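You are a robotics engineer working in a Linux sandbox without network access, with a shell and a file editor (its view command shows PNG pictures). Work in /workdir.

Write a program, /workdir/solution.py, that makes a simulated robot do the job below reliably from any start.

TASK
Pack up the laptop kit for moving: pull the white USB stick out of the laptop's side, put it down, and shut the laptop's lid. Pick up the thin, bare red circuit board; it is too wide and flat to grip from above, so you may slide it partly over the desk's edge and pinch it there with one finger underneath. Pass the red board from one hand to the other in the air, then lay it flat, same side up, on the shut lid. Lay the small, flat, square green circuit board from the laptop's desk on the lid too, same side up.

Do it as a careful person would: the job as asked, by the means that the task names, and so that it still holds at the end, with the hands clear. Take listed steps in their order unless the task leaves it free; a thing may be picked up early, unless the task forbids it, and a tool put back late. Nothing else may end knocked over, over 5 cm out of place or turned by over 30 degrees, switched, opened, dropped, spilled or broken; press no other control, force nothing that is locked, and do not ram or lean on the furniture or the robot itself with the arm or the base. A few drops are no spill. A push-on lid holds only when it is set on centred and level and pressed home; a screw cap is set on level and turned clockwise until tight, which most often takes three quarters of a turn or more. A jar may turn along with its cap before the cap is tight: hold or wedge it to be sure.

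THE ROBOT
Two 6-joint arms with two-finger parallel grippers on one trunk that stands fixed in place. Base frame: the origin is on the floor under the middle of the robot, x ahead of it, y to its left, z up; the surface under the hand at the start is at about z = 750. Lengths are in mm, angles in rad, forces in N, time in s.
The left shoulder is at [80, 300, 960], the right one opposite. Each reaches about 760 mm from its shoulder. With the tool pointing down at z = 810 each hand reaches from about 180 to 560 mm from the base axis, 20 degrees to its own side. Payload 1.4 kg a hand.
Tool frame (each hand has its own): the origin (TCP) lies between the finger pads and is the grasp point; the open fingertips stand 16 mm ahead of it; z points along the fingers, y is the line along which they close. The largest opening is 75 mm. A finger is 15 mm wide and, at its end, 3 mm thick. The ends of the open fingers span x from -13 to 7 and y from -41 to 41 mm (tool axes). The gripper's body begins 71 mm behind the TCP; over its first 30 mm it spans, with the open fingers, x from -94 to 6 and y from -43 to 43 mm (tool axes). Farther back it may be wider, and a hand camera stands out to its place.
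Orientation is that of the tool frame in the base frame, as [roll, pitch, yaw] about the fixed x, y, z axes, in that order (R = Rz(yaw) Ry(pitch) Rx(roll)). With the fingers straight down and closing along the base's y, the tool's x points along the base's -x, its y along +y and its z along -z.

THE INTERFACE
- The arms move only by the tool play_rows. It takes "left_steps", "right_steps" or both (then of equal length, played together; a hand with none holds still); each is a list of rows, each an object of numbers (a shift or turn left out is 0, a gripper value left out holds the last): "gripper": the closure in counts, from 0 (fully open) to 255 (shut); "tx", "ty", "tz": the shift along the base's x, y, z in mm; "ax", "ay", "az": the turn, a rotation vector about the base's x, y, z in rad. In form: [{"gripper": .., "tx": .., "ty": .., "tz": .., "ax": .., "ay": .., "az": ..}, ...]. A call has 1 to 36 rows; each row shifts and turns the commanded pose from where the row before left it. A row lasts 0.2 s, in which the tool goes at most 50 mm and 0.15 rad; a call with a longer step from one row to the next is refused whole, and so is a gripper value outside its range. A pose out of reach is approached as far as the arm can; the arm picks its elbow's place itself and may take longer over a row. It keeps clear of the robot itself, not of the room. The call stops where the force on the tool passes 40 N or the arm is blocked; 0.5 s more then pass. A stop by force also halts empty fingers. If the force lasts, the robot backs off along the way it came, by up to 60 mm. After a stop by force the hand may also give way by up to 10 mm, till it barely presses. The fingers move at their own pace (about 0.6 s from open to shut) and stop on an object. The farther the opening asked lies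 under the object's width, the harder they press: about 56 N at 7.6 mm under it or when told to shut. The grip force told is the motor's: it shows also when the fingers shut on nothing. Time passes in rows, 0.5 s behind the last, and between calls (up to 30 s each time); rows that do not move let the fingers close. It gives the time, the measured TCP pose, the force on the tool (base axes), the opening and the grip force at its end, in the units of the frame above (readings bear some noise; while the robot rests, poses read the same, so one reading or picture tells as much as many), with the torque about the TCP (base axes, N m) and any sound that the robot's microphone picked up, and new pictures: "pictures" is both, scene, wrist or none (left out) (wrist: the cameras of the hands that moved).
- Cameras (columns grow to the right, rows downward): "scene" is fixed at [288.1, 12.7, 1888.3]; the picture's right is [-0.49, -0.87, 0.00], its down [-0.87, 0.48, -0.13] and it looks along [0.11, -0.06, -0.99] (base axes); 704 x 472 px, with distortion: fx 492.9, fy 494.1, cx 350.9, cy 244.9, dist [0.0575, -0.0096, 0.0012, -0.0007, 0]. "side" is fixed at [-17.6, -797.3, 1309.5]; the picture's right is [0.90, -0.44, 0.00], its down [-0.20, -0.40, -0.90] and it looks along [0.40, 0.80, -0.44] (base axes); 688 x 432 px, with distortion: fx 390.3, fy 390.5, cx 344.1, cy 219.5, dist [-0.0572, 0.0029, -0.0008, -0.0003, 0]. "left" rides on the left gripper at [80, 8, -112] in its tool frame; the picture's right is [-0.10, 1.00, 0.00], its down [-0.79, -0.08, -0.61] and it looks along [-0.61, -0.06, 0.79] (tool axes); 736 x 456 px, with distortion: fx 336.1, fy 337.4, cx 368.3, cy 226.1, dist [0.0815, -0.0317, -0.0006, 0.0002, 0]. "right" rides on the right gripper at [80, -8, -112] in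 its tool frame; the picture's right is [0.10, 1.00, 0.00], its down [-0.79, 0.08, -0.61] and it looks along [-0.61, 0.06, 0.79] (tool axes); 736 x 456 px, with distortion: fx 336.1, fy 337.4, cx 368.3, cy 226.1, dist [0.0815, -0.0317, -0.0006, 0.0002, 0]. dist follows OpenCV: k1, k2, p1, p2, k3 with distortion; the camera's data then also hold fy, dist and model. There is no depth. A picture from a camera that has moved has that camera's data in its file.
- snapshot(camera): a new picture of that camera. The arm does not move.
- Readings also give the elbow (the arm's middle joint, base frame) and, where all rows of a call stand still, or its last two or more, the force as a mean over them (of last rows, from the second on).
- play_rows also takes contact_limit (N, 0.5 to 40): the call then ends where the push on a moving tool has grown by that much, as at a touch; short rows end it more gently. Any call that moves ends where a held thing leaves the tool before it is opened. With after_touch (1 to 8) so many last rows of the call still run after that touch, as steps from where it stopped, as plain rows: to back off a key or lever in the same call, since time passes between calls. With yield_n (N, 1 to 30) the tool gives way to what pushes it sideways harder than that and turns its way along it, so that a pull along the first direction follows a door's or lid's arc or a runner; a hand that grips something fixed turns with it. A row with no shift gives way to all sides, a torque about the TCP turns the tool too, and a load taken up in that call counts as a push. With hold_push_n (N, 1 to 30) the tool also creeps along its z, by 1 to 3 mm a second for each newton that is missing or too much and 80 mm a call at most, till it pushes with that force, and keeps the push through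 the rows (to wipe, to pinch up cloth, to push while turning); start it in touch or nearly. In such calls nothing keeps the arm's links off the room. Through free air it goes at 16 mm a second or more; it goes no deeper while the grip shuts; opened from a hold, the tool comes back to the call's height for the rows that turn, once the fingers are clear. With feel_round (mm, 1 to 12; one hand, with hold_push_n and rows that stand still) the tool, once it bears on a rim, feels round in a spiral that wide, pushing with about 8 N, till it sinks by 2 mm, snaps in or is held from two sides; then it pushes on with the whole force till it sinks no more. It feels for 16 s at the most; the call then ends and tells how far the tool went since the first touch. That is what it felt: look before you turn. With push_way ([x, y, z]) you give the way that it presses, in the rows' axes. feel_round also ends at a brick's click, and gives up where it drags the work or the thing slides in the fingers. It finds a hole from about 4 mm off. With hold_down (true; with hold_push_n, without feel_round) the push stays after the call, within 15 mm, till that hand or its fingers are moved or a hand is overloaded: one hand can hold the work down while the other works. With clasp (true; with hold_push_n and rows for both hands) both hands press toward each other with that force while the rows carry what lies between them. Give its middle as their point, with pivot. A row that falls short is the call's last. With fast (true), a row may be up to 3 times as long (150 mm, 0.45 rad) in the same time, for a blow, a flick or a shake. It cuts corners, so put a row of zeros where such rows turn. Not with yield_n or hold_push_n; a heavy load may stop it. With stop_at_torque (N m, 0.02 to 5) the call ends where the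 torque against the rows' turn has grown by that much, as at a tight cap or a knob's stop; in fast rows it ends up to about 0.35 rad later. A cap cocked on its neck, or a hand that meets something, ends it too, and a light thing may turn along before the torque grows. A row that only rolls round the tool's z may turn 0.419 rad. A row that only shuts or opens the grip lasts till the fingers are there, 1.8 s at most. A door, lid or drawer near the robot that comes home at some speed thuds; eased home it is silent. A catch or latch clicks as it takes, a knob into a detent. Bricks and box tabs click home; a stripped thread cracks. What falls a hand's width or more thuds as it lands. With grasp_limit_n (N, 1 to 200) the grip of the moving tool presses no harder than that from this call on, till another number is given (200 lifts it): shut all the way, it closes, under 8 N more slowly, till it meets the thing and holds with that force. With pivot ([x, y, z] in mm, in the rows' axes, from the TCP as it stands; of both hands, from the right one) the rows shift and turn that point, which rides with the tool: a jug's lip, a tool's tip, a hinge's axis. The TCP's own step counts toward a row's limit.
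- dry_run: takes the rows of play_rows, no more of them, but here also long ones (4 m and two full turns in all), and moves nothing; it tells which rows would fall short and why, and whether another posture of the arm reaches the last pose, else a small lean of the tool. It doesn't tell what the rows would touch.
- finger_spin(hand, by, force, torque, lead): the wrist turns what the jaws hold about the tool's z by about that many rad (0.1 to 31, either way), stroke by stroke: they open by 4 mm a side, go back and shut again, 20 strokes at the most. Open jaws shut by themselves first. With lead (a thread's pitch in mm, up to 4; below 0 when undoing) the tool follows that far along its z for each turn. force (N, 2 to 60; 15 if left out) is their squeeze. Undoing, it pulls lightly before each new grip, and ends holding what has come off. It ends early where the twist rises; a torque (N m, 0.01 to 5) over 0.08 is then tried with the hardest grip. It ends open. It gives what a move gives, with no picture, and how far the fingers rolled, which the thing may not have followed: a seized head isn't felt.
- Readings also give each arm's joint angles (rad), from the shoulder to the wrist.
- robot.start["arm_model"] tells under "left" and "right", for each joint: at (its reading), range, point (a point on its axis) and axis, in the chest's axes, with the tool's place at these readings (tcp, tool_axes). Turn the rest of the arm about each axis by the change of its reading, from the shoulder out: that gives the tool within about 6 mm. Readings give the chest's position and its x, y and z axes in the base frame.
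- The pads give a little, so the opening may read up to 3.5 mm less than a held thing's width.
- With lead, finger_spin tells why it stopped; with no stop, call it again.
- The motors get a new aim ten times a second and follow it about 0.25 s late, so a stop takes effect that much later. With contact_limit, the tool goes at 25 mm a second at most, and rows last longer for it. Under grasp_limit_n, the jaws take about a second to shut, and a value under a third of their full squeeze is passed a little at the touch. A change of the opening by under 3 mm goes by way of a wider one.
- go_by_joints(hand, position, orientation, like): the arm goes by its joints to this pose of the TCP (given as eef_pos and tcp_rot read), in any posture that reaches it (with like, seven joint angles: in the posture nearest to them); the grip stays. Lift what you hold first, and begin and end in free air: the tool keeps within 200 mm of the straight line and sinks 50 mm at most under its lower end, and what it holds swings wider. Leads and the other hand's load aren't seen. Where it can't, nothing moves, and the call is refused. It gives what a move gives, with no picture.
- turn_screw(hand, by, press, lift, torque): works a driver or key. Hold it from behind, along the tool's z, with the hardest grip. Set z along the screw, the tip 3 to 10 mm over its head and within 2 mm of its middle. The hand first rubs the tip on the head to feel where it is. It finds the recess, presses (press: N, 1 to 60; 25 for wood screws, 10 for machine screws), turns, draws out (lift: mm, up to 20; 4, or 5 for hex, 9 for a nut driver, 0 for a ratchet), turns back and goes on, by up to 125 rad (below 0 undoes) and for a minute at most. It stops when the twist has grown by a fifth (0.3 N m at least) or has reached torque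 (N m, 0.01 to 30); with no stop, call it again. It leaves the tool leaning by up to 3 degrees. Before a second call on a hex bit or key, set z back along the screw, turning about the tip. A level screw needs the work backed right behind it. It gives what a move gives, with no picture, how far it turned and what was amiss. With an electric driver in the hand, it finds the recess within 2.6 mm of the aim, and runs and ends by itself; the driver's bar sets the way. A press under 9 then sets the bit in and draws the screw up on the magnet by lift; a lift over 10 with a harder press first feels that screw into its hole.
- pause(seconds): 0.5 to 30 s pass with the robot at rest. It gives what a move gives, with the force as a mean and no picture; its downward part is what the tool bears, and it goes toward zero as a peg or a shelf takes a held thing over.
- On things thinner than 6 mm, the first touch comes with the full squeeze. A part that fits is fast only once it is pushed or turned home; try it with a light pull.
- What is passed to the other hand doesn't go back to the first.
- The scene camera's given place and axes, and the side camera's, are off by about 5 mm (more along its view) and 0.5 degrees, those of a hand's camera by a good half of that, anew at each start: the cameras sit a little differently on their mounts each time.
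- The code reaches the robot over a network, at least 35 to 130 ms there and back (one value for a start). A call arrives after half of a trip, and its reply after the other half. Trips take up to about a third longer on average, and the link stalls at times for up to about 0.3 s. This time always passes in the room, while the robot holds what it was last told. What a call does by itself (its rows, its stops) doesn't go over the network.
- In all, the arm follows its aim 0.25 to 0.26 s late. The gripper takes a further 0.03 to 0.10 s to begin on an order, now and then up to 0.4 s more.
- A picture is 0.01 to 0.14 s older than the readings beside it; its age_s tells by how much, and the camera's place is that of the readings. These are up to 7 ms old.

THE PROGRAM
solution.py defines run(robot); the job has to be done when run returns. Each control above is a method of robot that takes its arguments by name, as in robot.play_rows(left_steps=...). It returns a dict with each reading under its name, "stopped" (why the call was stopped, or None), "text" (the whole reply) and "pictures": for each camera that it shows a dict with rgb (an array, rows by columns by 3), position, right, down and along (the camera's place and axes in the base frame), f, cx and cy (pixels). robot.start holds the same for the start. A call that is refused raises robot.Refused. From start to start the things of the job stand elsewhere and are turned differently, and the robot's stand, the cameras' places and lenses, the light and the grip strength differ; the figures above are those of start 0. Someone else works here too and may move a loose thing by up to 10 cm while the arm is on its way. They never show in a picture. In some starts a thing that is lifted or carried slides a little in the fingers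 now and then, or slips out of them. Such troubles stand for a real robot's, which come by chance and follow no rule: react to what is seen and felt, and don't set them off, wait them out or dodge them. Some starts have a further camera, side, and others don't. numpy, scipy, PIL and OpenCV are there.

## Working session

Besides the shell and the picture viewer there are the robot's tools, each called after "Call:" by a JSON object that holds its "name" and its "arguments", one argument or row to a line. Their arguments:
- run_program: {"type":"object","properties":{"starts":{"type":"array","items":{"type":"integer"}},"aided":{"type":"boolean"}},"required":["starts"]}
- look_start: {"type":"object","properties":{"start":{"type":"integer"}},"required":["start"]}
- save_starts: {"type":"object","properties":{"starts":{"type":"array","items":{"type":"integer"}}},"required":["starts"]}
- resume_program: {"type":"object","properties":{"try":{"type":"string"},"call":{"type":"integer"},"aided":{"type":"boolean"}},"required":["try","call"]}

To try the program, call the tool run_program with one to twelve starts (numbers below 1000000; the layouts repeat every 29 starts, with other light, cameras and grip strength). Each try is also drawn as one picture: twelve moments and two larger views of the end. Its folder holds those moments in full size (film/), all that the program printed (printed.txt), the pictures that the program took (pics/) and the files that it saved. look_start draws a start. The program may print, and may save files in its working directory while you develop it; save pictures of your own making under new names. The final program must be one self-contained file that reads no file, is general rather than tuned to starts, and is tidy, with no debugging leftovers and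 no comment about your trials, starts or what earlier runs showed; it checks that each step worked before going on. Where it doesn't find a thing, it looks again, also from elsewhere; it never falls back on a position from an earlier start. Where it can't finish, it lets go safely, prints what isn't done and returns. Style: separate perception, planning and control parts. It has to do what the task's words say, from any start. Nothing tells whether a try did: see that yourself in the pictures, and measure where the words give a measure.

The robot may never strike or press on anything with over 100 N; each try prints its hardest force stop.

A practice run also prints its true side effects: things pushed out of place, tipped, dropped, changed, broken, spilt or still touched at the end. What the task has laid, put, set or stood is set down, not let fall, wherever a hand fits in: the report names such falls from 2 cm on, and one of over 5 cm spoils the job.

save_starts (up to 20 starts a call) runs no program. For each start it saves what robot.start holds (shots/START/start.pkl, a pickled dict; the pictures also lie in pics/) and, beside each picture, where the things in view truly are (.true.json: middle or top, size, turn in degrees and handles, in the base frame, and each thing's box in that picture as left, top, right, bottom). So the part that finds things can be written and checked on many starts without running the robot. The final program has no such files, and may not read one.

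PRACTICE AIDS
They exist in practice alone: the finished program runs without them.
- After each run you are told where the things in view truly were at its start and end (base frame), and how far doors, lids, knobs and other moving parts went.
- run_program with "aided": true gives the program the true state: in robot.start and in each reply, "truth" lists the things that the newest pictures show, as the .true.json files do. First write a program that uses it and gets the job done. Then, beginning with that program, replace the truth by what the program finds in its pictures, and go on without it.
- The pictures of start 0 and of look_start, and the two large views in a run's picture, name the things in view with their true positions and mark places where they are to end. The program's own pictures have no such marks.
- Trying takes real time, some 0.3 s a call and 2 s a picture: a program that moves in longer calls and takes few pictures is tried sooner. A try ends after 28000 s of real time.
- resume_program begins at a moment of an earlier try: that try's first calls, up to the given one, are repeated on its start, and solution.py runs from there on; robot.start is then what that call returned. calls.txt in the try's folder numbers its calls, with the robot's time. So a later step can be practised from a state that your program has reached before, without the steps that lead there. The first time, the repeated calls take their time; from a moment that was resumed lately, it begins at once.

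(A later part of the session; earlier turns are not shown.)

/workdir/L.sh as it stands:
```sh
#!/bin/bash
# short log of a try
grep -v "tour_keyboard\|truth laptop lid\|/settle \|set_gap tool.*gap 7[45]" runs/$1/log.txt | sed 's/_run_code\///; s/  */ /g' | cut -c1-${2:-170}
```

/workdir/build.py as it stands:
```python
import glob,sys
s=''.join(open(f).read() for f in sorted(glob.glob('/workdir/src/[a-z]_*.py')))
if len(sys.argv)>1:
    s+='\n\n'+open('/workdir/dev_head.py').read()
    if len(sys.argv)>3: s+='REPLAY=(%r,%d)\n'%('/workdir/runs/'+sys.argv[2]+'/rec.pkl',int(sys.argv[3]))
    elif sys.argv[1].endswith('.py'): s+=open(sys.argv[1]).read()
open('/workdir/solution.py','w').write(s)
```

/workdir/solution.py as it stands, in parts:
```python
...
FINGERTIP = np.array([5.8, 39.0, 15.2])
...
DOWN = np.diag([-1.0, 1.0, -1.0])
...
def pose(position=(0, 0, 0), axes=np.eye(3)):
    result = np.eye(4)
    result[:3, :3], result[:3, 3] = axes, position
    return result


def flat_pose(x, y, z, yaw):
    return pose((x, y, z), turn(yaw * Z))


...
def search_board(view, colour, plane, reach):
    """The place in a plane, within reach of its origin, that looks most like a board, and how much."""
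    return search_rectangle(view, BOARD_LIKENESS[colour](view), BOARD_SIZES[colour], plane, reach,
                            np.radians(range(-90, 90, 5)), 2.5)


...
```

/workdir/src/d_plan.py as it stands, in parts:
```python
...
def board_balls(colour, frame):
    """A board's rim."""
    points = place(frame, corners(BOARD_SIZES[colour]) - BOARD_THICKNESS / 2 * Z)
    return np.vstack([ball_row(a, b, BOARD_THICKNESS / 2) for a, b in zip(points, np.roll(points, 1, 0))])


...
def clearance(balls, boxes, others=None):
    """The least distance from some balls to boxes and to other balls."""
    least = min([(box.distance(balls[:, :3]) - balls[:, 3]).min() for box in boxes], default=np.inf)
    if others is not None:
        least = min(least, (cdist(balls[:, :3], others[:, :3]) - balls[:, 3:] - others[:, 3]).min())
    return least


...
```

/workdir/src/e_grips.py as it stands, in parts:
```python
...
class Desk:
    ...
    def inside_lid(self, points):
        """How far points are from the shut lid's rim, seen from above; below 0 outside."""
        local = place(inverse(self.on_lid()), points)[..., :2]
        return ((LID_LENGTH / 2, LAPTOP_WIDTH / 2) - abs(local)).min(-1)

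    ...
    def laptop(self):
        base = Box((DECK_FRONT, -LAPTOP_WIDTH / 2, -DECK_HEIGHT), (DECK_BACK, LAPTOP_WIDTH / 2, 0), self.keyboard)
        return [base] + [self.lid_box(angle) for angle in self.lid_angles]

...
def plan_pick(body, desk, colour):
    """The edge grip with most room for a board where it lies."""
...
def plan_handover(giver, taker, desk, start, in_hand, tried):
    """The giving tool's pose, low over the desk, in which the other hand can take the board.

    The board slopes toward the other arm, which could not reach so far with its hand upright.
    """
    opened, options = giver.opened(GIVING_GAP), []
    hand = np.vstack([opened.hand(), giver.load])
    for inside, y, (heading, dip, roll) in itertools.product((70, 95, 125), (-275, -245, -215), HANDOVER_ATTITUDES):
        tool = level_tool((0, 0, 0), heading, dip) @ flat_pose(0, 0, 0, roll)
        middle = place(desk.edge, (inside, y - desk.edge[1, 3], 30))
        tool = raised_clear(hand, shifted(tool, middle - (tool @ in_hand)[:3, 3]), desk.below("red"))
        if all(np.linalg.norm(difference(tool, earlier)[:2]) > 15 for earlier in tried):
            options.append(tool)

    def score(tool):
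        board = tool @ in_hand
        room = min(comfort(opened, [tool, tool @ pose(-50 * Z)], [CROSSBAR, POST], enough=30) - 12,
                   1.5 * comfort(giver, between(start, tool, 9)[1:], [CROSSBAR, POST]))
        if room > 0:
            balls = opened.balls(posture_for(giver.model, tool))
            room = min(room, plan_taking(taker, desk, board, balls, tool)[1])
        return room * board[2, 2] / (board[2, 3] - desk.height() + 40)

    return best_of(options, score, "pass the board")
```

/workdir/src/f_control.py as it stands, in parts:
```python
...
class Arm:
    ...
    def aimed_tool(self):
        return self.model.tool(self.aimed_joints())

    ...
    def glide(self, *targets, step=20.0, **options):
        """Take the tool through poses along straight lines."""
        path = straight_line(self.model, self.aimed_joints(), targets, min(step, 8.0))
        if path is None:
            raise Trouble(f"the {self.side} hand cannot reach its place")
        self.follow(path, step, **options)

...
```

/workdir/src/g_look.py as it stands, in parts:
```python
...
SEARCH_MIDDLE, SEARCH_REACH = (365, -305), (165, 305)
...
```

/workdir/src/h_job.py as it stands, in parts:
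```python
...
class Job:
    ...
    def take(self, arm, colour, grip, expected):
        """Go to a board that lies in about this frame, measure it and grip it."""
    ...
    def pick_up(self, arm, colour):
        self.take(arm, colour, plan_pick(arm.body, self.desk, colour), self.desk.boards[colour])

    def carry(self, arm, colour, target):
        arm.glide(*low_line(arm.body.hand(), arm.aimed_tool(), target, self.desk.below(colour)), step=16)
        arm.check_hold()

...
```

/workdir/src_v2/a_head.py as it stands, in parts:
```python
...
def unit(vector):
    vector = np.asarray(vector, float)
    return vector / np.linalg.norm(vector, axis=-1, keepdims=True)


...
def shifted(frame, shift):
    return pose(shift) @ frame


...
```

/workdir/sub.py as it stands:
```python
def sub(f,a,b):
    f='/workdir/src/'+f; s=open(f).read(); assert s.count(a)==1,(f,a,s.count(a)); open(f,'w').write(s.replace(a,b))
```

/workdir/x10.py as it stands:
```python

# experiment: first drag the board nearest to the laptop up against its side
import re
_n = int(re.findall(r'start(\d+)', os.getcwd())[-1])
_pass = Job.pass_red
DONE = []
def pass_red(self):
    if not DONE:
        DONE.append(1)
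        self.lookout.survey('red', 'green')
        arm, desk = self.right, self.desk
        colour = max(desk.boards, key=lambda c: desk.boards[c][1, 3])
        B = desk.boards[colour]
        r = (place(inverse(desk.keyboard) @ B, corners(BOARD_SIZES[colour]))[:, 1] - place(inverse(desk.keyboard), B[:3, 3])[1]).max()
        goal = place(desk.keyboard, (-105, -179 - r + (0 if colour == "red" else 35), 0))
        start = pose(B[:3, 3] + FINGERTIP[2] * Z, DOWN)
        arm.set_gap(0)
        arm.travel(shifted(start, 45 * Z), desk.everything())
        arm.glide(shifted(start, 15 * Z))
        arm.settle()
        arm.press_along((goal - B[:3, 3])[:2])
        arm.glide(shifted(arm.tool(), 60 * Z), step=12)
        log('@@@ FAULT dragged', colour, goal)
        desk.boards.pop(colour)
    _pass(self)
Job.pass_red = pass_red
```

```bash
cd /workdir && grep "truth laptop lid" runs/029_start17/log.txt | uniq -c | head; ./L.sh 029_start17 170 | sed -n '/press_along/,$p' | grep -v "truth white\|find_board.* -\|survey\|clutter" | awk '!/truth/ || !seen[$0]++' | head -100
```

```text
     16       truth laptop lid [611.0, 48.0, 890.0] None None 109.0
      1       truth laptop lid [611.0, 48.0, 890.0] None None 109.1
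     15       truth laptop lid [445.0, 38.0, 779.0] None None -0.0
     65       truth laptop lid [439.0, 118.0, 779.0] None None -0.0
#81 t166 r pass_red/press_along tool [ 364.7 -161.2 771.5] miss [ 16.3 -96.9 13.8] F [-1.9 -4.9 5. ] gap 0.2 
#82 t168 r pass_red/glide tool [ 361.2 -149.4 819.7] miss [ 3.4 -11.8 11.7] F [ 2.4 0.5 -3.1] gap 0.2 
@@@ FAULT dragged green [ 360.4 -147.5 773. ]
 truth bare circuit board [257.0, -273.0, 753.0] 17.0 0 
 truth control board [369.0, -182.0, 755.0] -102.0 0 
 best_of pinch the red board 16.0 n 75 k 71
 plan_pinch dip 28 at [ 195.6 -480.1 752.8] (1.1s)
 best_of slide the red board 17.7 n 8 k 0
#92 t184 r slide_red/take/travel tool [ 254.5 -275.3 803.7] miss [4.1 0.8 0.4] F [ 0.4 -1. 2. ] gap 75.4 
#93 t185 r take/check_board/look tool [ 254.5 -275.3 803.7] miss [4.1 0.8 0.4] F [ 0.7 -0.2 1.7] gap 75.4 
#94 t187 r take/close_on/glide tool [ 256.3 -265.3 784.6] miss [2.8 1.2 1.2] F [0.4 0. 0.7] gap 75.4 
#97 t190 r close_on/ease_to/glide tool [ 257. -264.8 774. ] miss [ 2. 0.6 -1.3] F [-1.8 -1.2 2.7] gap 75.3 
#98 t192 r close_on/ease_to/glide tool [ 260.6 -274.9 773.7] miss [ 2. -0.7 -1. ] F [-0.7 2. 0.8] gap 75.4 
#99 t195 r take/close_on/glide tool [ 263.3 -279.5 767.7] miss [-0.6 -0.2 -1.7] F [-3.2 -0.1 1.4] gap 75.4 
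#100 t196 r close_on/grip/set_gap tool [ 264.2 -279.3 767.7] miss [-1.5 -0.4 -1.7] F [-2.2 0.4 2.3] gap 69.0 
#101 t201 r pass_red/slide_red/glide tool [ 235.5 -453.5 771.2] miss [-3. -1.4 0.2] F [-1.8 2.1 1. ] gap 69.0 
#105 t205 r slide_red/set_down/glide tool [ 231.8 -454.3 768.6] miss [ 0.6 -0.6 -4.2] F [-0.8 0.1 3.7] gap 69.0 
#107 t208 r slide_red/let_go/glide tool [ 235.5 -454.3 777.1] miss [-0.7 -0.5 -1. ] F [-0.8 -0.2 -2.1] gap 74.9 
#108 t210 r slide_red/let_go/glide tool [ 241.1 -455.8 804.7] miss [-0.8 1. -1.2] F [ 0.3 -1.1 -2.7] gap 74.9 
 truth bare circuit board [228.0, -452.0, 753.0] 0.0 0 
#110 t211 r slide_red/check_board/look tool [ 241.4 -455.4 804.7] miss [-1.1 0.7 -1.2] F [-1.2 -1.6 -1.5] gap 74.9 
 best_of pinch the red board 17.0 n 15 k 11
 plan_pinch dip 28 at [ 195.6 -478.2 752.9] (0.3s)
#111 t213 r pass_red/pinch_red/set_gap tool [ 242.8 -455.6 806.6] miss [-2.5 0.8 -3. ] F [ 1.8 -2.3 -1.1] gap 41.0 
#112 t220 r pass_red/pinch_red/travel tool [ 193.6 -508.4 753.2] miss [ 2.2 0.2 -0.3] F [-1. 2.2 1.9] gap 41.0 
#115 t225 r pass_red/pinch_red/glide tool [ 194.8 -480.4 751.8] miss [0.8 2.2 1.1] F [-0.5 1.8 1. ] gap 41.0 
#116 t226 r pass_red/pinch_red/glide tool [ 194.4 -477. 755.3] miss [ 1.2 -1.2 1.5] F [ 0.4 -2.1 -3.4] gap 41.0 
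#117 t228 r pinch_red/grip/set_gap tool [ 195.6 -467.4 777.6] miss [ -0. -10.8 -20.7] F [ 0. -1.6 2. ] gap 5.2 
#118 t231 r pass_red/pinch_red/glide tool [ 263.8 -479.2 797.9] miss [1.8 1.3 2.9] F [-1.7 -0.3 -2.7] gap 4.8 
 best_of pass the board 0.2 n 54 k 26
 plan_handover [ 293.8 -283.3 807.4][-0.2 0.9 -0.4] (1.7s)
#119 t237 r hand_over/carry/glide tool [ 291.8 -284.8 806.1] miss [2. 1.6 1.3] F [ 1. -2. -2.3] gap 4.8 
#121 t243 l pass_red/hand_over/travel tool [ 297.1 -217. 856.2] miss [ 0.3 0.3 -2.4] F [-2.8 8.3 0.9] gap 74.6 
 truth bare circuit board [310.0, -249.0, 803.0] 31.0 34 
#122 t244 l pass_red/hand_over/look tool [ 297.1 -217. 856.2] miss [ 0.3 0.3 -2.4] F [-2.9 5.7 0.4] gap 74.6 
#123 t245 l hand_over/close_on/glide tool [ 297.9 -224.7 831.2] miss [ 2.5 -1.3 4. ] F [ 0.4 -1.4 1.4] gap 74.6 
#128 t251 l close_on/ease_to/glide tool [ 309. -232.6 827. ] miss [-0.4 0.9 -5.7] F [-4.8 6.8 1.5] gap 74.6 
#129 t252 l close_on/ease_to/glide tool [ 310.8 -237.9 826.8] miss [ 1.6 -3.6 0.4] F [-1.9 4.2 0.1] gap 74.6 
#130 t256 l hand_over/close_on/glide tool [ 314.6 -244.9 822.8] miss [ 1.3 -4.1 -0.7] F [-2.6 6.7 1.4] gap 74.6 
#131 t257 l close_on/grip/set_gap tool [ 314.9 -243. 821.8] miss [ 1. -5.9 0.2] F [0.8 0.1 1.1] gap 69.2 
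#132 t258 r hand_over/release/set_gap tool [ 293.4 -284.4 807.1] miss [0.3 1.2 0.3] F [ 0. -1.2 -2.9] gap 29.9 
#133 t260 r pass_red/hand_over/glide tool [ 302.6 -327.8 828.8] miss [-1.1 -0. -0.3] F [-0.9 2.5 1.6] gap 29.9 
 best_of lay the red board 19.9 n 48 k 24
 plan_lay [390.7 135.1 788.1] yaw 3.5 tilt 0.0 (0.5s)
#134 t267 l put_down/carry/glide tool [401.7 136.5 811.9] miss [-2.3 -0.8 -2.3] F [-0.4 -0.7 1.2] gap 69.2 
#135 t269 l put_down/set_down/glide tool [401. 136.9 801.4] miss [-1.7 -1.1 -3.8] F [-2.3 0.9 1.3] gap 69.2 
#137 t272 l set_down/let_go/glide tool [403.8 137. 811.2] miss [-1.6 -1.1 -2. ] F [ 3.8 -1.5 -0.6] gap 74.6 
#138 t273 l set_down/let_go/glide tool [410.5 137.3 837.2] miss [-1.3 -1. -0.9] F [-7.8 2.2 1.3] gap 74.6 
 truth bare circuit board [392.0, 136.0, 785.0] 3.0 0 
#140 t275 l put_down/check_board/look tool [410.6 137.6 837.2] miss [-1.4 -1.3 -0.8] F [-1.4 -0.7 -0.1] gap 74.6 
 find_board red z788 [392.4 136.4 789. ] yaw 3.2 tilt 0.0 [24 24 24 23] (0.1s)
#141 t277 l lay_board/park/travel tool [330.4 334.1 903.2] miss [-0.5 -4.1 -2.7] F [ 4.1 -1.1 -0.3] gap 74.6 
 best_of take the green board 15.0 n 16 k 1
#150 t295 r pick_up/take/travel tool [ 364.6 -186.5 803. ] miss [1.6 1.4 0.2] F [-0.1 -1.1 2.2] gap 74.7 
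#151 t296 r take/check_board/look tool [ 364.7 -186.4 803.3] miss [ 1.4 1.4 -0.1] F [-0.7 -0.7 2.2] gap 74.7 
#152 t297 r take/close_on/set_gap tool [ 365.5 -186.1 803.1] miss [0.7 1. 0.1] F [ 0. -0.2 1.7] gap 63.7 
#153 t298 r take/close_on/glide tool [ 367.3 -183.6 779.5] miss [ 2. 2.2 -0.3] F [-0.1 -1.5 2.2] gap 63.7 
#156 t302 r take/close_on/glide tool [ 368.3 -181.5 766.7] miss [ 1. 0.1 -1.5] F [ 0. -0.3 2.1] gap 63.7 
#157 t304 r close_on/grip/set_gap tool [ 369.1 -181.3 766.4] miss [ 0.2 -0.1 -1.3] F [ 0.4 -0.7 1.7] gap 43.2 
 best_of lay the green board 19.7 n 48 k 12
 plan_lay [400.2 -19.6 788.1] yaw -176.5 tilt 0.0 (0.5s)
#159 t314 r put_down/carry/glide tool [401.3 -20.8 813. ] miss [-1.1 1.2 -0.8] F [-0.8 0.1 1.4] gap 43.2 
#160 t315 r put_down/set_down/glide tool [400. -20.3 806.1] miss [ 0.1 0.7 -9.9] F [1.8 1.7 4.2] gap 43.2 
#161 t316 r let_go/release/set_gap tool [398.7 -22.3 800.2] miss [ 1.5 2.6 -4. ] F [-1.9 -1.6 1.9] gap 61.3 
#162 t318 r set_down/let_go/glide tool [401.1 -20.6 808.6] miss [-1.1 0.9 -0.4] F [ 3. 1.6 -2.2] gap 61.3 
#163 t319 r set_down/let_go/glide tool [400.4 -21.2 834.5] miss [-0.3 1.5 1.7] F [-3.7 -3.1 -2.3] gap 61.3 
 truth bare circuit board [401.0, 221.0, 785.0] -5.0 0 
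 truth control board [401.0, -22.0, 787.0] 3.0 0 
#165 t321 r put_down/check_board/look tool [401.4 -20.5 837. ] miss [-1.3 0.8 -0.7] F [ 1.6 1.1 -1.1] gap 75.0 
#166 t324 r park_hands/park/travel tool [ 330.5 -331.1 901.2] miss [-0.6 1.2 -0.7] F [4.5 0.2 0.8] gap 75.0 
 find_board green z755 [415.1 5.9 755.1] yaw 4.0 tilt 0.0 [13 24 22 12] (0.1s)
 find_board green z755 [400.8 11.4 755.1] yaw 4.1 tilt 0.0 [ 7 24 19 17] (0.1s)
!!! TROUBLE the red board is not seen
#185 t352 r recover/park/travel tool [ 328. -329.2 900.6] miss [ 2. -0.8 -0.1] F [0.5 0.7 2.3] gap 75.0 
 find_board green z755 [410.6 7.8 755.1] yaw 4.4 tilt 0.0 [12 19 24 9] (0.1s)
 find_board red z788 [418.1 225.2 788.2] yaw 85.5 tilt 0.0 [ 4 24 19 24] (0.1s)
 find_board green z755 [400.8 10.5 755.1] yaw 4.1 tilt 0.0 [ 7 24 19 16] (0.1s)
!!! TROUBLE the red board is not seen
#204 t380 r recover/park/travel tool [ 330.6 -331.2 901.8] miss [-0.7 1.2 -1.3] F [0. 1.1 1.9] gap 75.0 
 find_board green z755 [414.8 5.4 755.1] yaw 4.0 tilt 0.0 [13 24 24 13] (0.1s)
 find_board green z755 [400.6 11.8 755.1] yaw 4.0 tilt 0.0 [ 7 24 17 19] (0.1s)
!!! TROUBLE the red board is not seen
#223 t407 r recover/park/travel tool [ 327.9 -332.8 899.5] miss [2.1 2.8 1. ] F [-4.5 0.3 -0.7] gap 75.0 
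 find_board green z755 [410.2 7.7 755.1] yaw 4.3 tilt 0.0 [11 20 24 8] (0.1s)
 find_board green z755 [415.5 5.8 755.2] yaw 4.1 tilt 0.0 [12 24 24 14] (0.1s)
 find_board red z788 [419. 226.8 788.2] yaw 85.4 tilt 0.0 [ 0 24 20 24] (0.1s)
 find_board green z755 [401.6 10.8 755.1] yaw 3.9 tilt 0.0 [ 6 24 18 17] (0.1s)
!!! TROUBLE the red board is not seen
#242 t435 r recover/park/travel tool [ 329.1 -328.2 899.3] miss [ 0.9 -1.8 1.2] F [0.4 0. 1.7] gap 75.0 
 find_board green z755 [411.2 8.1 755.1] yaw 4.2 tilt 0.0 [10 19 23 9] (0.1s)
 find_board red z788 [418.5 226.4 788.2] yaw 84.8 tilt 0.0 [ 1 24 19 24] (0.1s)
!!! TROUBLE the red board is not seen
#261 t462 r recover/park/travel tool [ 328.2 -330.3 901.3] miss [ 1.8 0.3 -0.7] F [0.9 0.2 2.7] gap 75.0 
 find_board green z755 [417. 7. 755.1] yaw 4.4 tilt 0.0 [14 11 24 24] (0.1s)
 find_board green z755 [400.7 11.1 755.1] yaw 3.5 tilt 0.0 [ 7 24 19 14] (0.1s)
!!! TROUBLE the red board is not seen
#280 t489 r recover/park/travel tool [ 329.5 -331.5 901.5] miss [ 0.4 1.6 -0.9] F [-1.3 1.7 2.1] gap 75.0 
 find_board green z755 [410.7 7.5 755.1] yaw 5.1 tilt 0.0 [12 19 24 9] (0.1s)
 find_board green z755 [415.5 5.7 755.1] yaw 4.2 tilt 0.0 [11 24 21 11] (0.1s)
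 find_board green z755 [401.5 10.6 755.1] yaw 4.2 tilt 0.0 [ 8 24 20 13] (0.1s)
```

View /workdir/runs/029_start17/film.png

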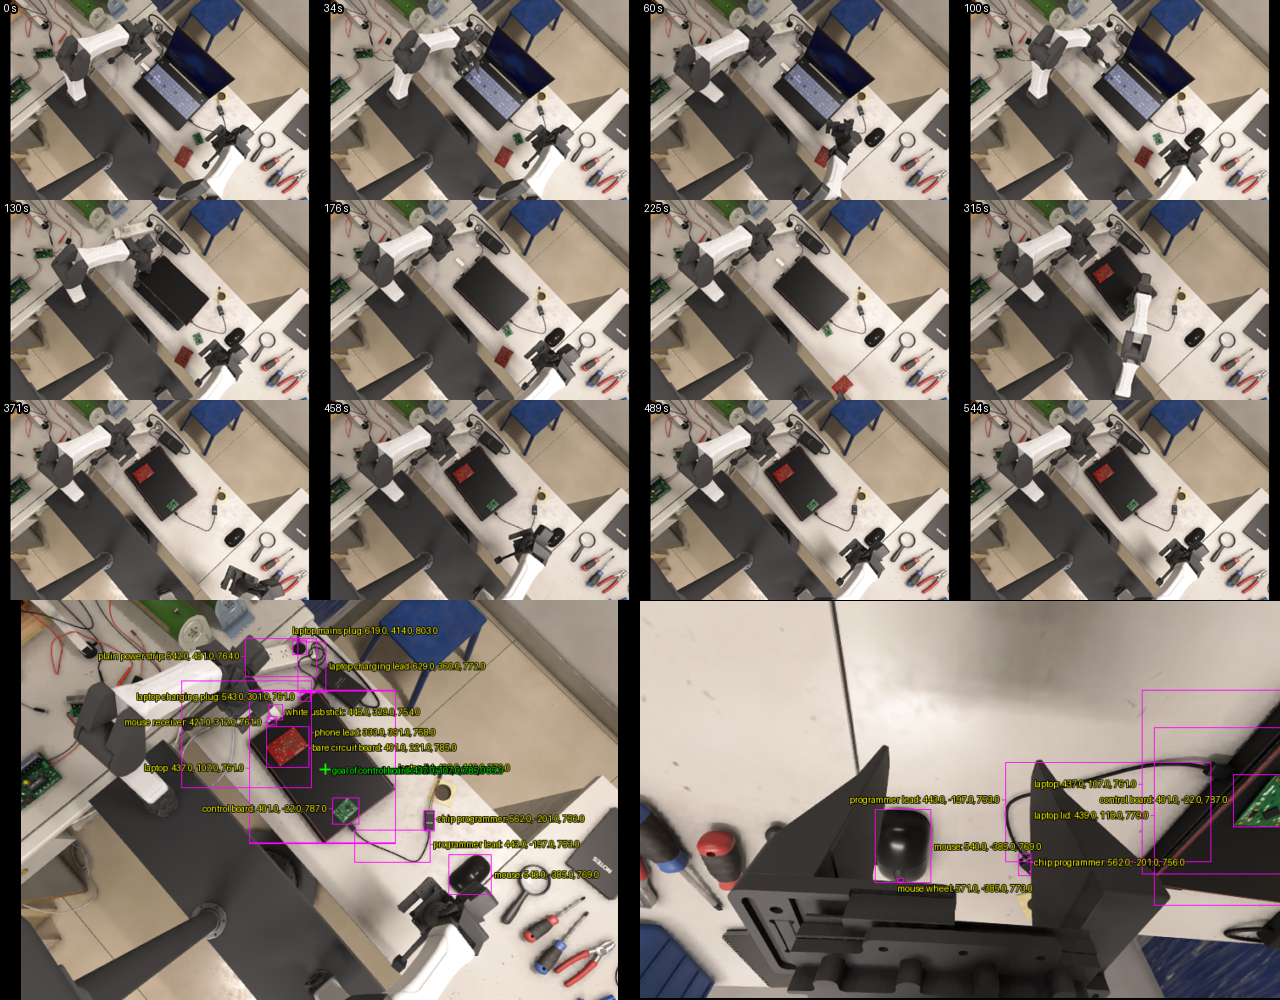

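```bash
cd /workdir && python3 - <<'E'
from sub import sub
sub('h_job.py','''        self.take(arm, colour, plan_pick(arm.body, self.desk, colour), self.desk.boards[colour])
''','''        """Grip a board, and draw it off the laptop's side if it could catch there as it rises."""
        desk = self.desk
        board = self.take(arm, colour, plan_pick(arm.body, desk, colour), desk.boards[colour])
        if desk.inside_lid(board[:3, 3]) < 0 and clearance(board_balls(colour, board), desk.laptop()) < 12:
            outward = unit((board[:3, 3] - desk.keyboard[:3, 3]) * [1, 1, 0])
            arm.glide(shifted(arm.aimed_tool(), 18 * outward + 3 * Z), step=6)
''')
E
python3 build.py x10.py
```

```text
(no output)
```

Call:
{"name": "run_program", "arguments": {
  "starts": [17,46],
  "aided": true
}}

```text
start 17: the program ran to its end; ended at 321 s after 161 calls; force stops 0; side effects: none; picture: runs/030_start17/film.png
truly, at the start (base frame, mm): white usb stick middle [436.0, 249.0, 761.0], turned 3.0 degrees; laptop lid middle [611.0, 48.0, 890.0], turned to 109.0 degrees (shut 0.0, open 109.0); bare circuit board middle [257.0, -273.0, 753.0], turned 17.0 degrees; laptop middle [444.0, 27.0, 761.0], turned 3.0 degrees; control board middle [383.0, -256.0, 755.0], turned -110.0 degrees; mouse receiver middle [398.0, 228.0, 761.0], turned 3.0 degrees; programmer lead middle [490.0, -266.0, 753.0]; phone lead middle [333.0, 391.0, 758.0]; laptop charging plug middle [521.0, 234.0, 761.0], turned 3.0 degrees; upload key middle [524.0, 201.0, 773.0], slid to -0.0 (shut 0.0, open 1.0); mouse middle [540.0, -385.0, 769.0], turned 0.0 degrees; phone lead plug middle [499.0, 475.0, 843.0], turned -28.0 degrees; phone charger middle [499.0,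 475.0, 806.0], turned -28.0 degrees; phone lead connector middle [575.0, 298.0, 753.0], turned -59.0 degrees; chip programmer middle [585.0, -226.0, 756.0], turned -24.0 degrees; plain power strip middle [542.0, 451.0, 764.0], turned -28.0 degrees
truly, at the end (base frame, mm): white usb stick middle [436.0, 292.0, 754.0], turned 5.0 degrees; laptop lid middle [445.0, 38.0, 779.0], turned to -0.0 degrees (shut 0.0, open 109.0); bare circuit board middle [392.0, 135.0, 785.0], turned 3.0 degrees; laptop middle [444.0, 27.0, 761.0], turned 3.0 degrees; control board middle [402.0, -21.0, 787.0], turned -42.0 degrees; phone lead middle [333.0, 391.0, 758.0]; mouse receiver middle [398.0, 228.0, 761.0], turned 3.0 degrees; programmer lead middle [490.0, -266.0, 753.0]; phone charger middle [499.0, 475.0, 806.0], turned -28.0 degrees; laptop charging plug middle [521.0, 234.0, 761.0], turned 3.0 degrees; mouse middle [540.0, -385.0, 769.0], turned 0.0 degrees; plain power strip middle [542.0, 451.0, 764.0], turned -28.0 degrees; mouse wheel middle [571.0, -385.0, 773.0], turned to 0.0 degrees (shut 0.0, open 360.0); phone lead connector middle [575.0, 298.0, 753.0], turned -59.0 degrees; chip programmer middle [585.0, -226.0, 756.0], turned -24.0 degrees; laptop charging lead middle [621.0, 336.0, 770.0]
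truly, parts that move: laptop lid turns from 0 (shut) to 109 (open) degrees: 109 at the start, -0 to 109.1 on the way, -0 at the end; upload key slides from 0 (shut) to 1 (open) mm: -0 at the start, -0 to -0 on the way, -0 at the end; laptop power key slides from 0 (shut) to 1 (open) mm: -0 at the start, -0 to -0 on the way, -0 at the end; mouse wheel turns from 0 (shut) to 360 (open) degrees: 0 at the start, 0 to 0 on the way, 0 at the end
The laptop kit is packed.

start 46: the program ran to its end; ended at 319 s after 166 calls; force stops 0; side effects: none; picture: runs/030_start46/film.png
truly, at the start (base frame, mm): white usb stick middle [436.0, 249.0, 761.0], turned 3.0 degrees; laptop lid middle [611.0, 48.0, 890.0], turned to 109.0 degrees (shut 0.0, open 109.0); bare circuit board middle [257.0, -273.0, 753.0], turned 17.0 degrees; laptop middle [444.0, 27.0, 761.0], turned 3.0 degrees; control board middle [383.0, -256.0, 755.0], turned -110.0 degrees; mouse receiver middle [398.0, 228.0, 761.0], turned 3.0 degrees; programmer lead middle [490.0, -266.0, 753.0]; phone lead middle [333.0, 391.0, 758.0]; laptop charging plug middle [521.0, 234.0, 761.0], turned 3.0 degrees; upload key middle [524.0, 201.0, 773.0], slid to -0.0 (shut 0.0, open 1.0); mouse middle [540.0, -385.0, 769.0], turned 0.0 degrees; phone lead plug middle [499.0, 475.0, 843.0], turned -28.0 degrees; phone charger middle [499.0, 475.0, 806.0], turned -28.0 degrees; phone lead connector middle [575.0, 298.0, 753.0], turned -59.0 degrees; chip programmer middle [585.0, -226.0, 756.0], turned -24.0 degrees; plain power strip middle [542.0, 451.0, 764.0], turned -28.0 degrees
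truly, at the end (base frame, mm): white usb stick middle [434.0, 291.0, 754.0], turned 3.0 degrees; laptop lid middle [445.0, 38.0, 779.0], turned to -0.0 degrees (shut 0.0, open 109.0); bare circuit board middle [390.0, 135.0, 785.0], turned 3.0 degrees; laptop middle [444.0, 27.0, 761.0], turned 3.0 degrees; control board middle [431.0, -21.0, 787.0], turned -42.0 degrees; phone lead middle [333.0, 391.0, 758.0]; mouse receiver middle [398.0, 228.0, 761.0], turned 3.0 degrees; programmer lead middle [490.0, -266.0, 753.0]; phone lead plug middle [499.0, 475.0, 843.0], turned -28.0 degrees; phone charger middle [499.0, 475.0, 806.0], turned -28.0 degrees; laptop charging plug middle [521.0, 234.0, 761.0], turned 3.0 degrees; mouse middle [540.0, -385.0, 769.0], turned 0.0 degrees; plain power strip middle [542.0, 451.0, 764.0], turned -28.0 degrees; mouse wheel middle [571.0, -385.0, 773.0], turned to 0.0 degrees (shut 0.0, open 360.0); phone lead connector middle [575.0, 298.0, 753.0], turned -59.0 degrees; chip programmer middle [585.0, -226.0, 756.0], turned -24.0 degrees
truly, parts that move: laptop lid turns from 0 (shut) to 109 (open) degrees: 109 at the start, -0 to 109.1 on the way, -0 at the end; upload key slides from 0 (shut) to 1 (open) mm: -0 at the start, -0 to -0 on the way, -0 at the end; laptop power key slides from 0 (shut) to 1 (open) mm: -0 at the start, -0 to -0 on the way, -0 at the end; mouse wheel turns from 0 (shut) to 360 (open) degrees: 0 at the start, 0 to 0 on the way, 0 at the end
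The laptop kit is packed.
```

```bash
cd /workdir && for s in 17 46; do ./L.sh 030_start$s 170 | sed -n '/press_along/,$p' | grep "truth control\|pick_up\|put_down\|FAULT\|grip/" | awk '!/truth/ || !seen[$0]++' | tail -16; done; echo; grep -h "set_down/glide" runs/0{17,18,20,26}_*/log.txt | grep put_down | sed 's/.*miss \[ *\(.*\)\] F.*gap \(.*\)/\1 \2/' | awk '{print ($4>60?"red":"green"), $3}' | sort -k1,1 -k2,2n | awk '{a[$1]=a[$1]" "$2} END{for(k in a) print k,a[k]}'
```

```text
@@@ FAULT dragged green [ 360.4 -147.4 773.1]
 truth control board [365.0, -186.0, 755.0] -110.0 0 
#94 t192 r close_on/grip/set_gap tool [ 264.2 -278.8 767.7] miss [-1.3 -0.7 -1.6] F [ 0.1 -0.2 2.7] gap 69.4 
#113 t226 r pinch_red/grip/set_gap tool [ 197. -465.5 777.1] miss [ -1.4 -12.7 -20.3] F [0.2 0. 3. ] gap 4.8 
#123 t253 l close_on/grip/set_gap tool [ 316.2 -239.9 823.5] miss [ 1.7 -5.2 2.9] F [-2.5 4.6 0.6] gap 69.1 
#126 t263 l put_down/carry/glide tool [404.4 136.6 809.4] miss [ 0.1 -0.4 0.2] F [-7. 1.6 1.6] gap 69.1 
#127 t265 l put_down/set_down/glide tool [405.6 136.2 800.4] miss [-1.2 0. -2.8] F [ 1.7 -1.4 2.7] gap 69.1 
#132 t271 l put_down/check_board/look tool [413.9 138.1 831.9] miss [ 0.3 -1.2 4.5] F [-1.5 -0.8 -0.7] gap 74.8 
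#142 t292 r pick_up/take/travel tool [ 356.5 -194. 802.9] miss [ 3.8 -1.2 1.9] F [-1.1 -0.7 1. ] gap 74.8 
#150 t301 r close_on/grip/set_gap tool [ 362.6 -190.7 768.3] miss [ 0.6 -0.5 -1.5] F [-2.6 0.9 2.7] gap 43.2 
#151 t303 r lay_board/pick_up/glide tool [ 355.5 -206.8 769.2] miss [ 1. -1.2 0.5] F [ 1.9 1.1 -3.1] gap 43.2 
#152 t310 r put_down/carry/glide tool [405.1 -24.7 813.6] miss [-0.6 1.4 0.2] F [-9.2 -3.9 1.5] gap 43.2 
#153 t311 r put_down/set_down/glide tool [404.6 -23.1 801.7] miss [-0.1 -0.3 -3.6] F [ 0.7 -0.6 1.2] gap 43.2 
 truth control board [402.0, -21.0, 787.0] -42.0 0 
#158 t318 r put_down/check_board/look tool [415.3 -30.9 835.2] miss [ 0.7 -2.8 -0.2] F [-1.7 -0.3 -0.5] gap 75.1 
@@@ FAULT dragged green [ 360.3 -147.6 773.3]
 truth control board [371.0, -194.0, 755.0] -107.0 0 
#95 t191 r close_on/grip/set_gap tool [ 263.9 -278.9 768. ] miss [-0.8 -0.3 -1.7] F [-2.5 0. 2.1] gap 69.4 
#114 t223 r pinch_red/grip/set_gap tool [ 196.2 -469.6 777.9] miss [ -0.1 -10.9 -20.9] F [-0.8 4.7 4.5] gap 5.2 
#129 t253 l close_on/grip/set_gap tool [ 316. -245. 820.6] miss [ 0.7 -4.8 3. ] F [-3.6 6.7 0.3] gap 68.9 
#132 t263 l put_down/carry/glide tool [398.7 136.3 808.4] miss [ 0.5 -0.6 1.4] F [-7.3 2.8 0.1] gap 68.9 
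#133 t265 l put_down/set_down/glide tool [399.2 136.5 800.3] miss [ 0.1 -0.9 -2.5] F [ 1.4 -0.2 3.8] gap 68.9 
#138 t270 l put_down/check_board/look tool [407.1 136.3 832.7] miss [ 2. -0.1 3.9] F [ 0.7 -1.4 -0.7] gap 75.1 
#148 t291 r pick_up/take/travel tool [ 368.6 -202. 803.1] miss [-0.6 2.3 1.4] F [-1.1 -1.5 0.7] gap 74.5 
#155 t299 r close_on/grip/set_gap tool [ 372. -196.7 767.2] miss [-0.3 0.2 -0.6] F [ 0.3 -0.5 2.9] gap 43.3 
#156 t301 r lay_board/pick_up/glide tool [ 365.4 -212.5 770. ] miss [ 0.2 -0.9 -0.6] F [ 3.8 0.5 -3.7] gap 43.3 
#157 t308 r put_down/carry/glide tool [431.9 -21.7 812.4] miss [0.1 1.7 1.1] F [-9.4 -4.7 1. ] gap 43.1 
#158 t309 r put_down/set_down/glide tool [432.7 -21.2 803.9] miss [-1. 1.1 -6.2] F [-1.6 -1.5 3.1] gap 43.1 
 truth control board [431.0, -21.0, 787.0] -42.0 0 
#163 t315 r put_down/check_board/look tool [439.2 -24.8 838.2] miss [-1.7 -0.7 -1.4] F [-0.8 0. -1.2] gap 74.9 

red  -5.6 -4.7 -4.6 -4.6 -4.5 -4.2 -4.2 -4. -4. -4. -3.9 -3.7 -3.7 -3.6 -3.6 -3.6 -3.6 -3.5 -3.5 -3.5 -3.4 -3.4 -3.4 -3.4 -3.3 -3.2 -3. -3. -3. -2.9 -2.9 -2.4
green  -6.4 -6.2 -5.2 -5.1 -5.1 -5.1 -4.6 -4.5 -3.8 -3.8 -3.6 -3.6 -3.6 -3.5 -3.5 -3.2 -3.2 -3.2 -3.2 -3.1 -3.1 -3.1 -3. -3. -3. -2.8 -2.8 -2.8 -2.8 -2.7 -2.6 -2.6 -2.6 -2.6 -2.6 -2.5 -2.4 -2.4 -2.4 -2.3 -2.3 -2.3 -2.2 -2.2 -2.2 -2.2 -2.1 -2. -1.9 -1.8 -1.7 -1.6 -1.6
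```

```bash
cd /workdir && python3 build.py && python3 - <<'E'
import ast,re,collections
s=open('solution.py').read()
t=ast.parse(s)
names=set()
for n in ast.walk(t):
    if isinstance(n,(ast.FunctionDef,ast.ClassDef)): names.add(n.name)
    if isinstance(n,ast.Assign):
        for x in ast.walk(n):
            if isinstance(x,ast.Name) and isinstance(x.ctx,ast.Store): names.add(x.id)
            if isinstance(x,ast.Attribute) and isinstance(x.ctx,ast.Store): names.add(x.attr)
for n in sorted(names):
    if len(re.findall(r'\b%s\b'%n,s))<2: print('unused',n)
for f in ast.walk(t):
    if isinstance(f,ast.FunctionDef):
        used={x.id for x in ast.walk(f) if isinstance(x,ast.Name) and isinstance(x.ctx,ast.Load)}
        for a in f.args.args:
            if a.arg not in used and a.arg!='self': print('unused arg',f.name,a.arg)
        for x in ast.walk(f):
            if isinstance(x,ast.Name) and isinstance(x.ctx,ast.Store) and x.id not in used and x.id!='_': print('unused local',f.name,x.id)
for i,l in enumerate(s.splitlines(),1):
    if len(l)>118: print(i,len(l),l)
print(len(s.splitlines()))
print([l for l in s.splitlines() if re.search(r'open\(|truth|trial|pickle|print\(|earlier run|start [0-9]',l)])
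E
python3 -m pyflakes solution.py 2>/dev/null | head
```

```text
unused run
961 123         upright = flat_pose(along, 0, FINGERTIP[2] - depth + 7 * abs(np.sin(lean)), quarters * np.pi / 2) @ pose(axes=DOWN)
1491 121         rough, fit = max((search_board(view, colour, plane, SEARCH_REACH) for view in views), key=lambda found: found[1])
1616 119         self.offers.append(plan_handover(giver.body, taker.body, desk, giver.aimed_tool(), giver.in_hand, self.offers))
1791
['                print(f"The {arm.side} hand stays where it is: {trouble}.")', '                print(f"Trouble: {trouble}.")', '            print("Not done: " + "; ".join(name for name, _, _ in steps[done:]) + ".")', '    print("The laptop kit is packed.")']
```

```bash
cd /workdir && export OMP_NUM_THREADS=1 && python3 - <<'E'
from sub import sub
sub('e_grips.py','''        upright = flat_pose(along, 0, FINGERTIP[2] - depth + 7 * abs(np.sin(lean)), quarters * np.pi / 2) @ pose(axes=DOWN)
''','''        height = FINGERTIP[2] - depth + 7 * abs(np.sin(lean))
        upright = flat_pose(along, 0, height, quarters * np.pi / 2) @ pose(axes=DOWN)
''')
sub('g_look.py','''        rough, fit = max((search_board(view, colour, plane, SEARCH_REACH) for view in views), key=lambda found: found[1])
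''','''        finds = [search_board(view, colour, plane, SEARCH_REACH) for view in views]
        rough, fit = max(finds, key=lambda find: find[1])
''')
sub('h_job.py','''        self.offers.append(plan_handover(giver.body, taker.body, desk, giver.aimed_tool(), giver.in_hand, self.offers))
        self.carry(giver, "red", self.offers[-1])
''','''        offer = plan_handover(giver.body, taker.body, desk, giver.aimed_tool(), giver.in_hand, self.offers)
        self.offers.append(offer)
        self.carry(giver, "red", offer)
''')
sub('e_grips.py','''    The board slopes toward the other arm, which could not reach so far with its hand upright.
''','''    The board slopes toward the other arm, which could not reach so far with its hand upright.
    Places that were tried in vain are left out.
''')
E
python3 dry.py 0 21 | cut -c1-60; python3 build.py && cp solution.py good_v3.py && rm -rf src_v3 && cp -r src src_v3 && md5sum solution.py
```

```text
0 None None ok 14s 903 shut lid 12/0; pinch red 18/12; slide
21 None None ok 13s 907 shut lid 12/0; pinch red 19/71; slid
89ce91711cff877e022090c3feaae535  solution.py
```

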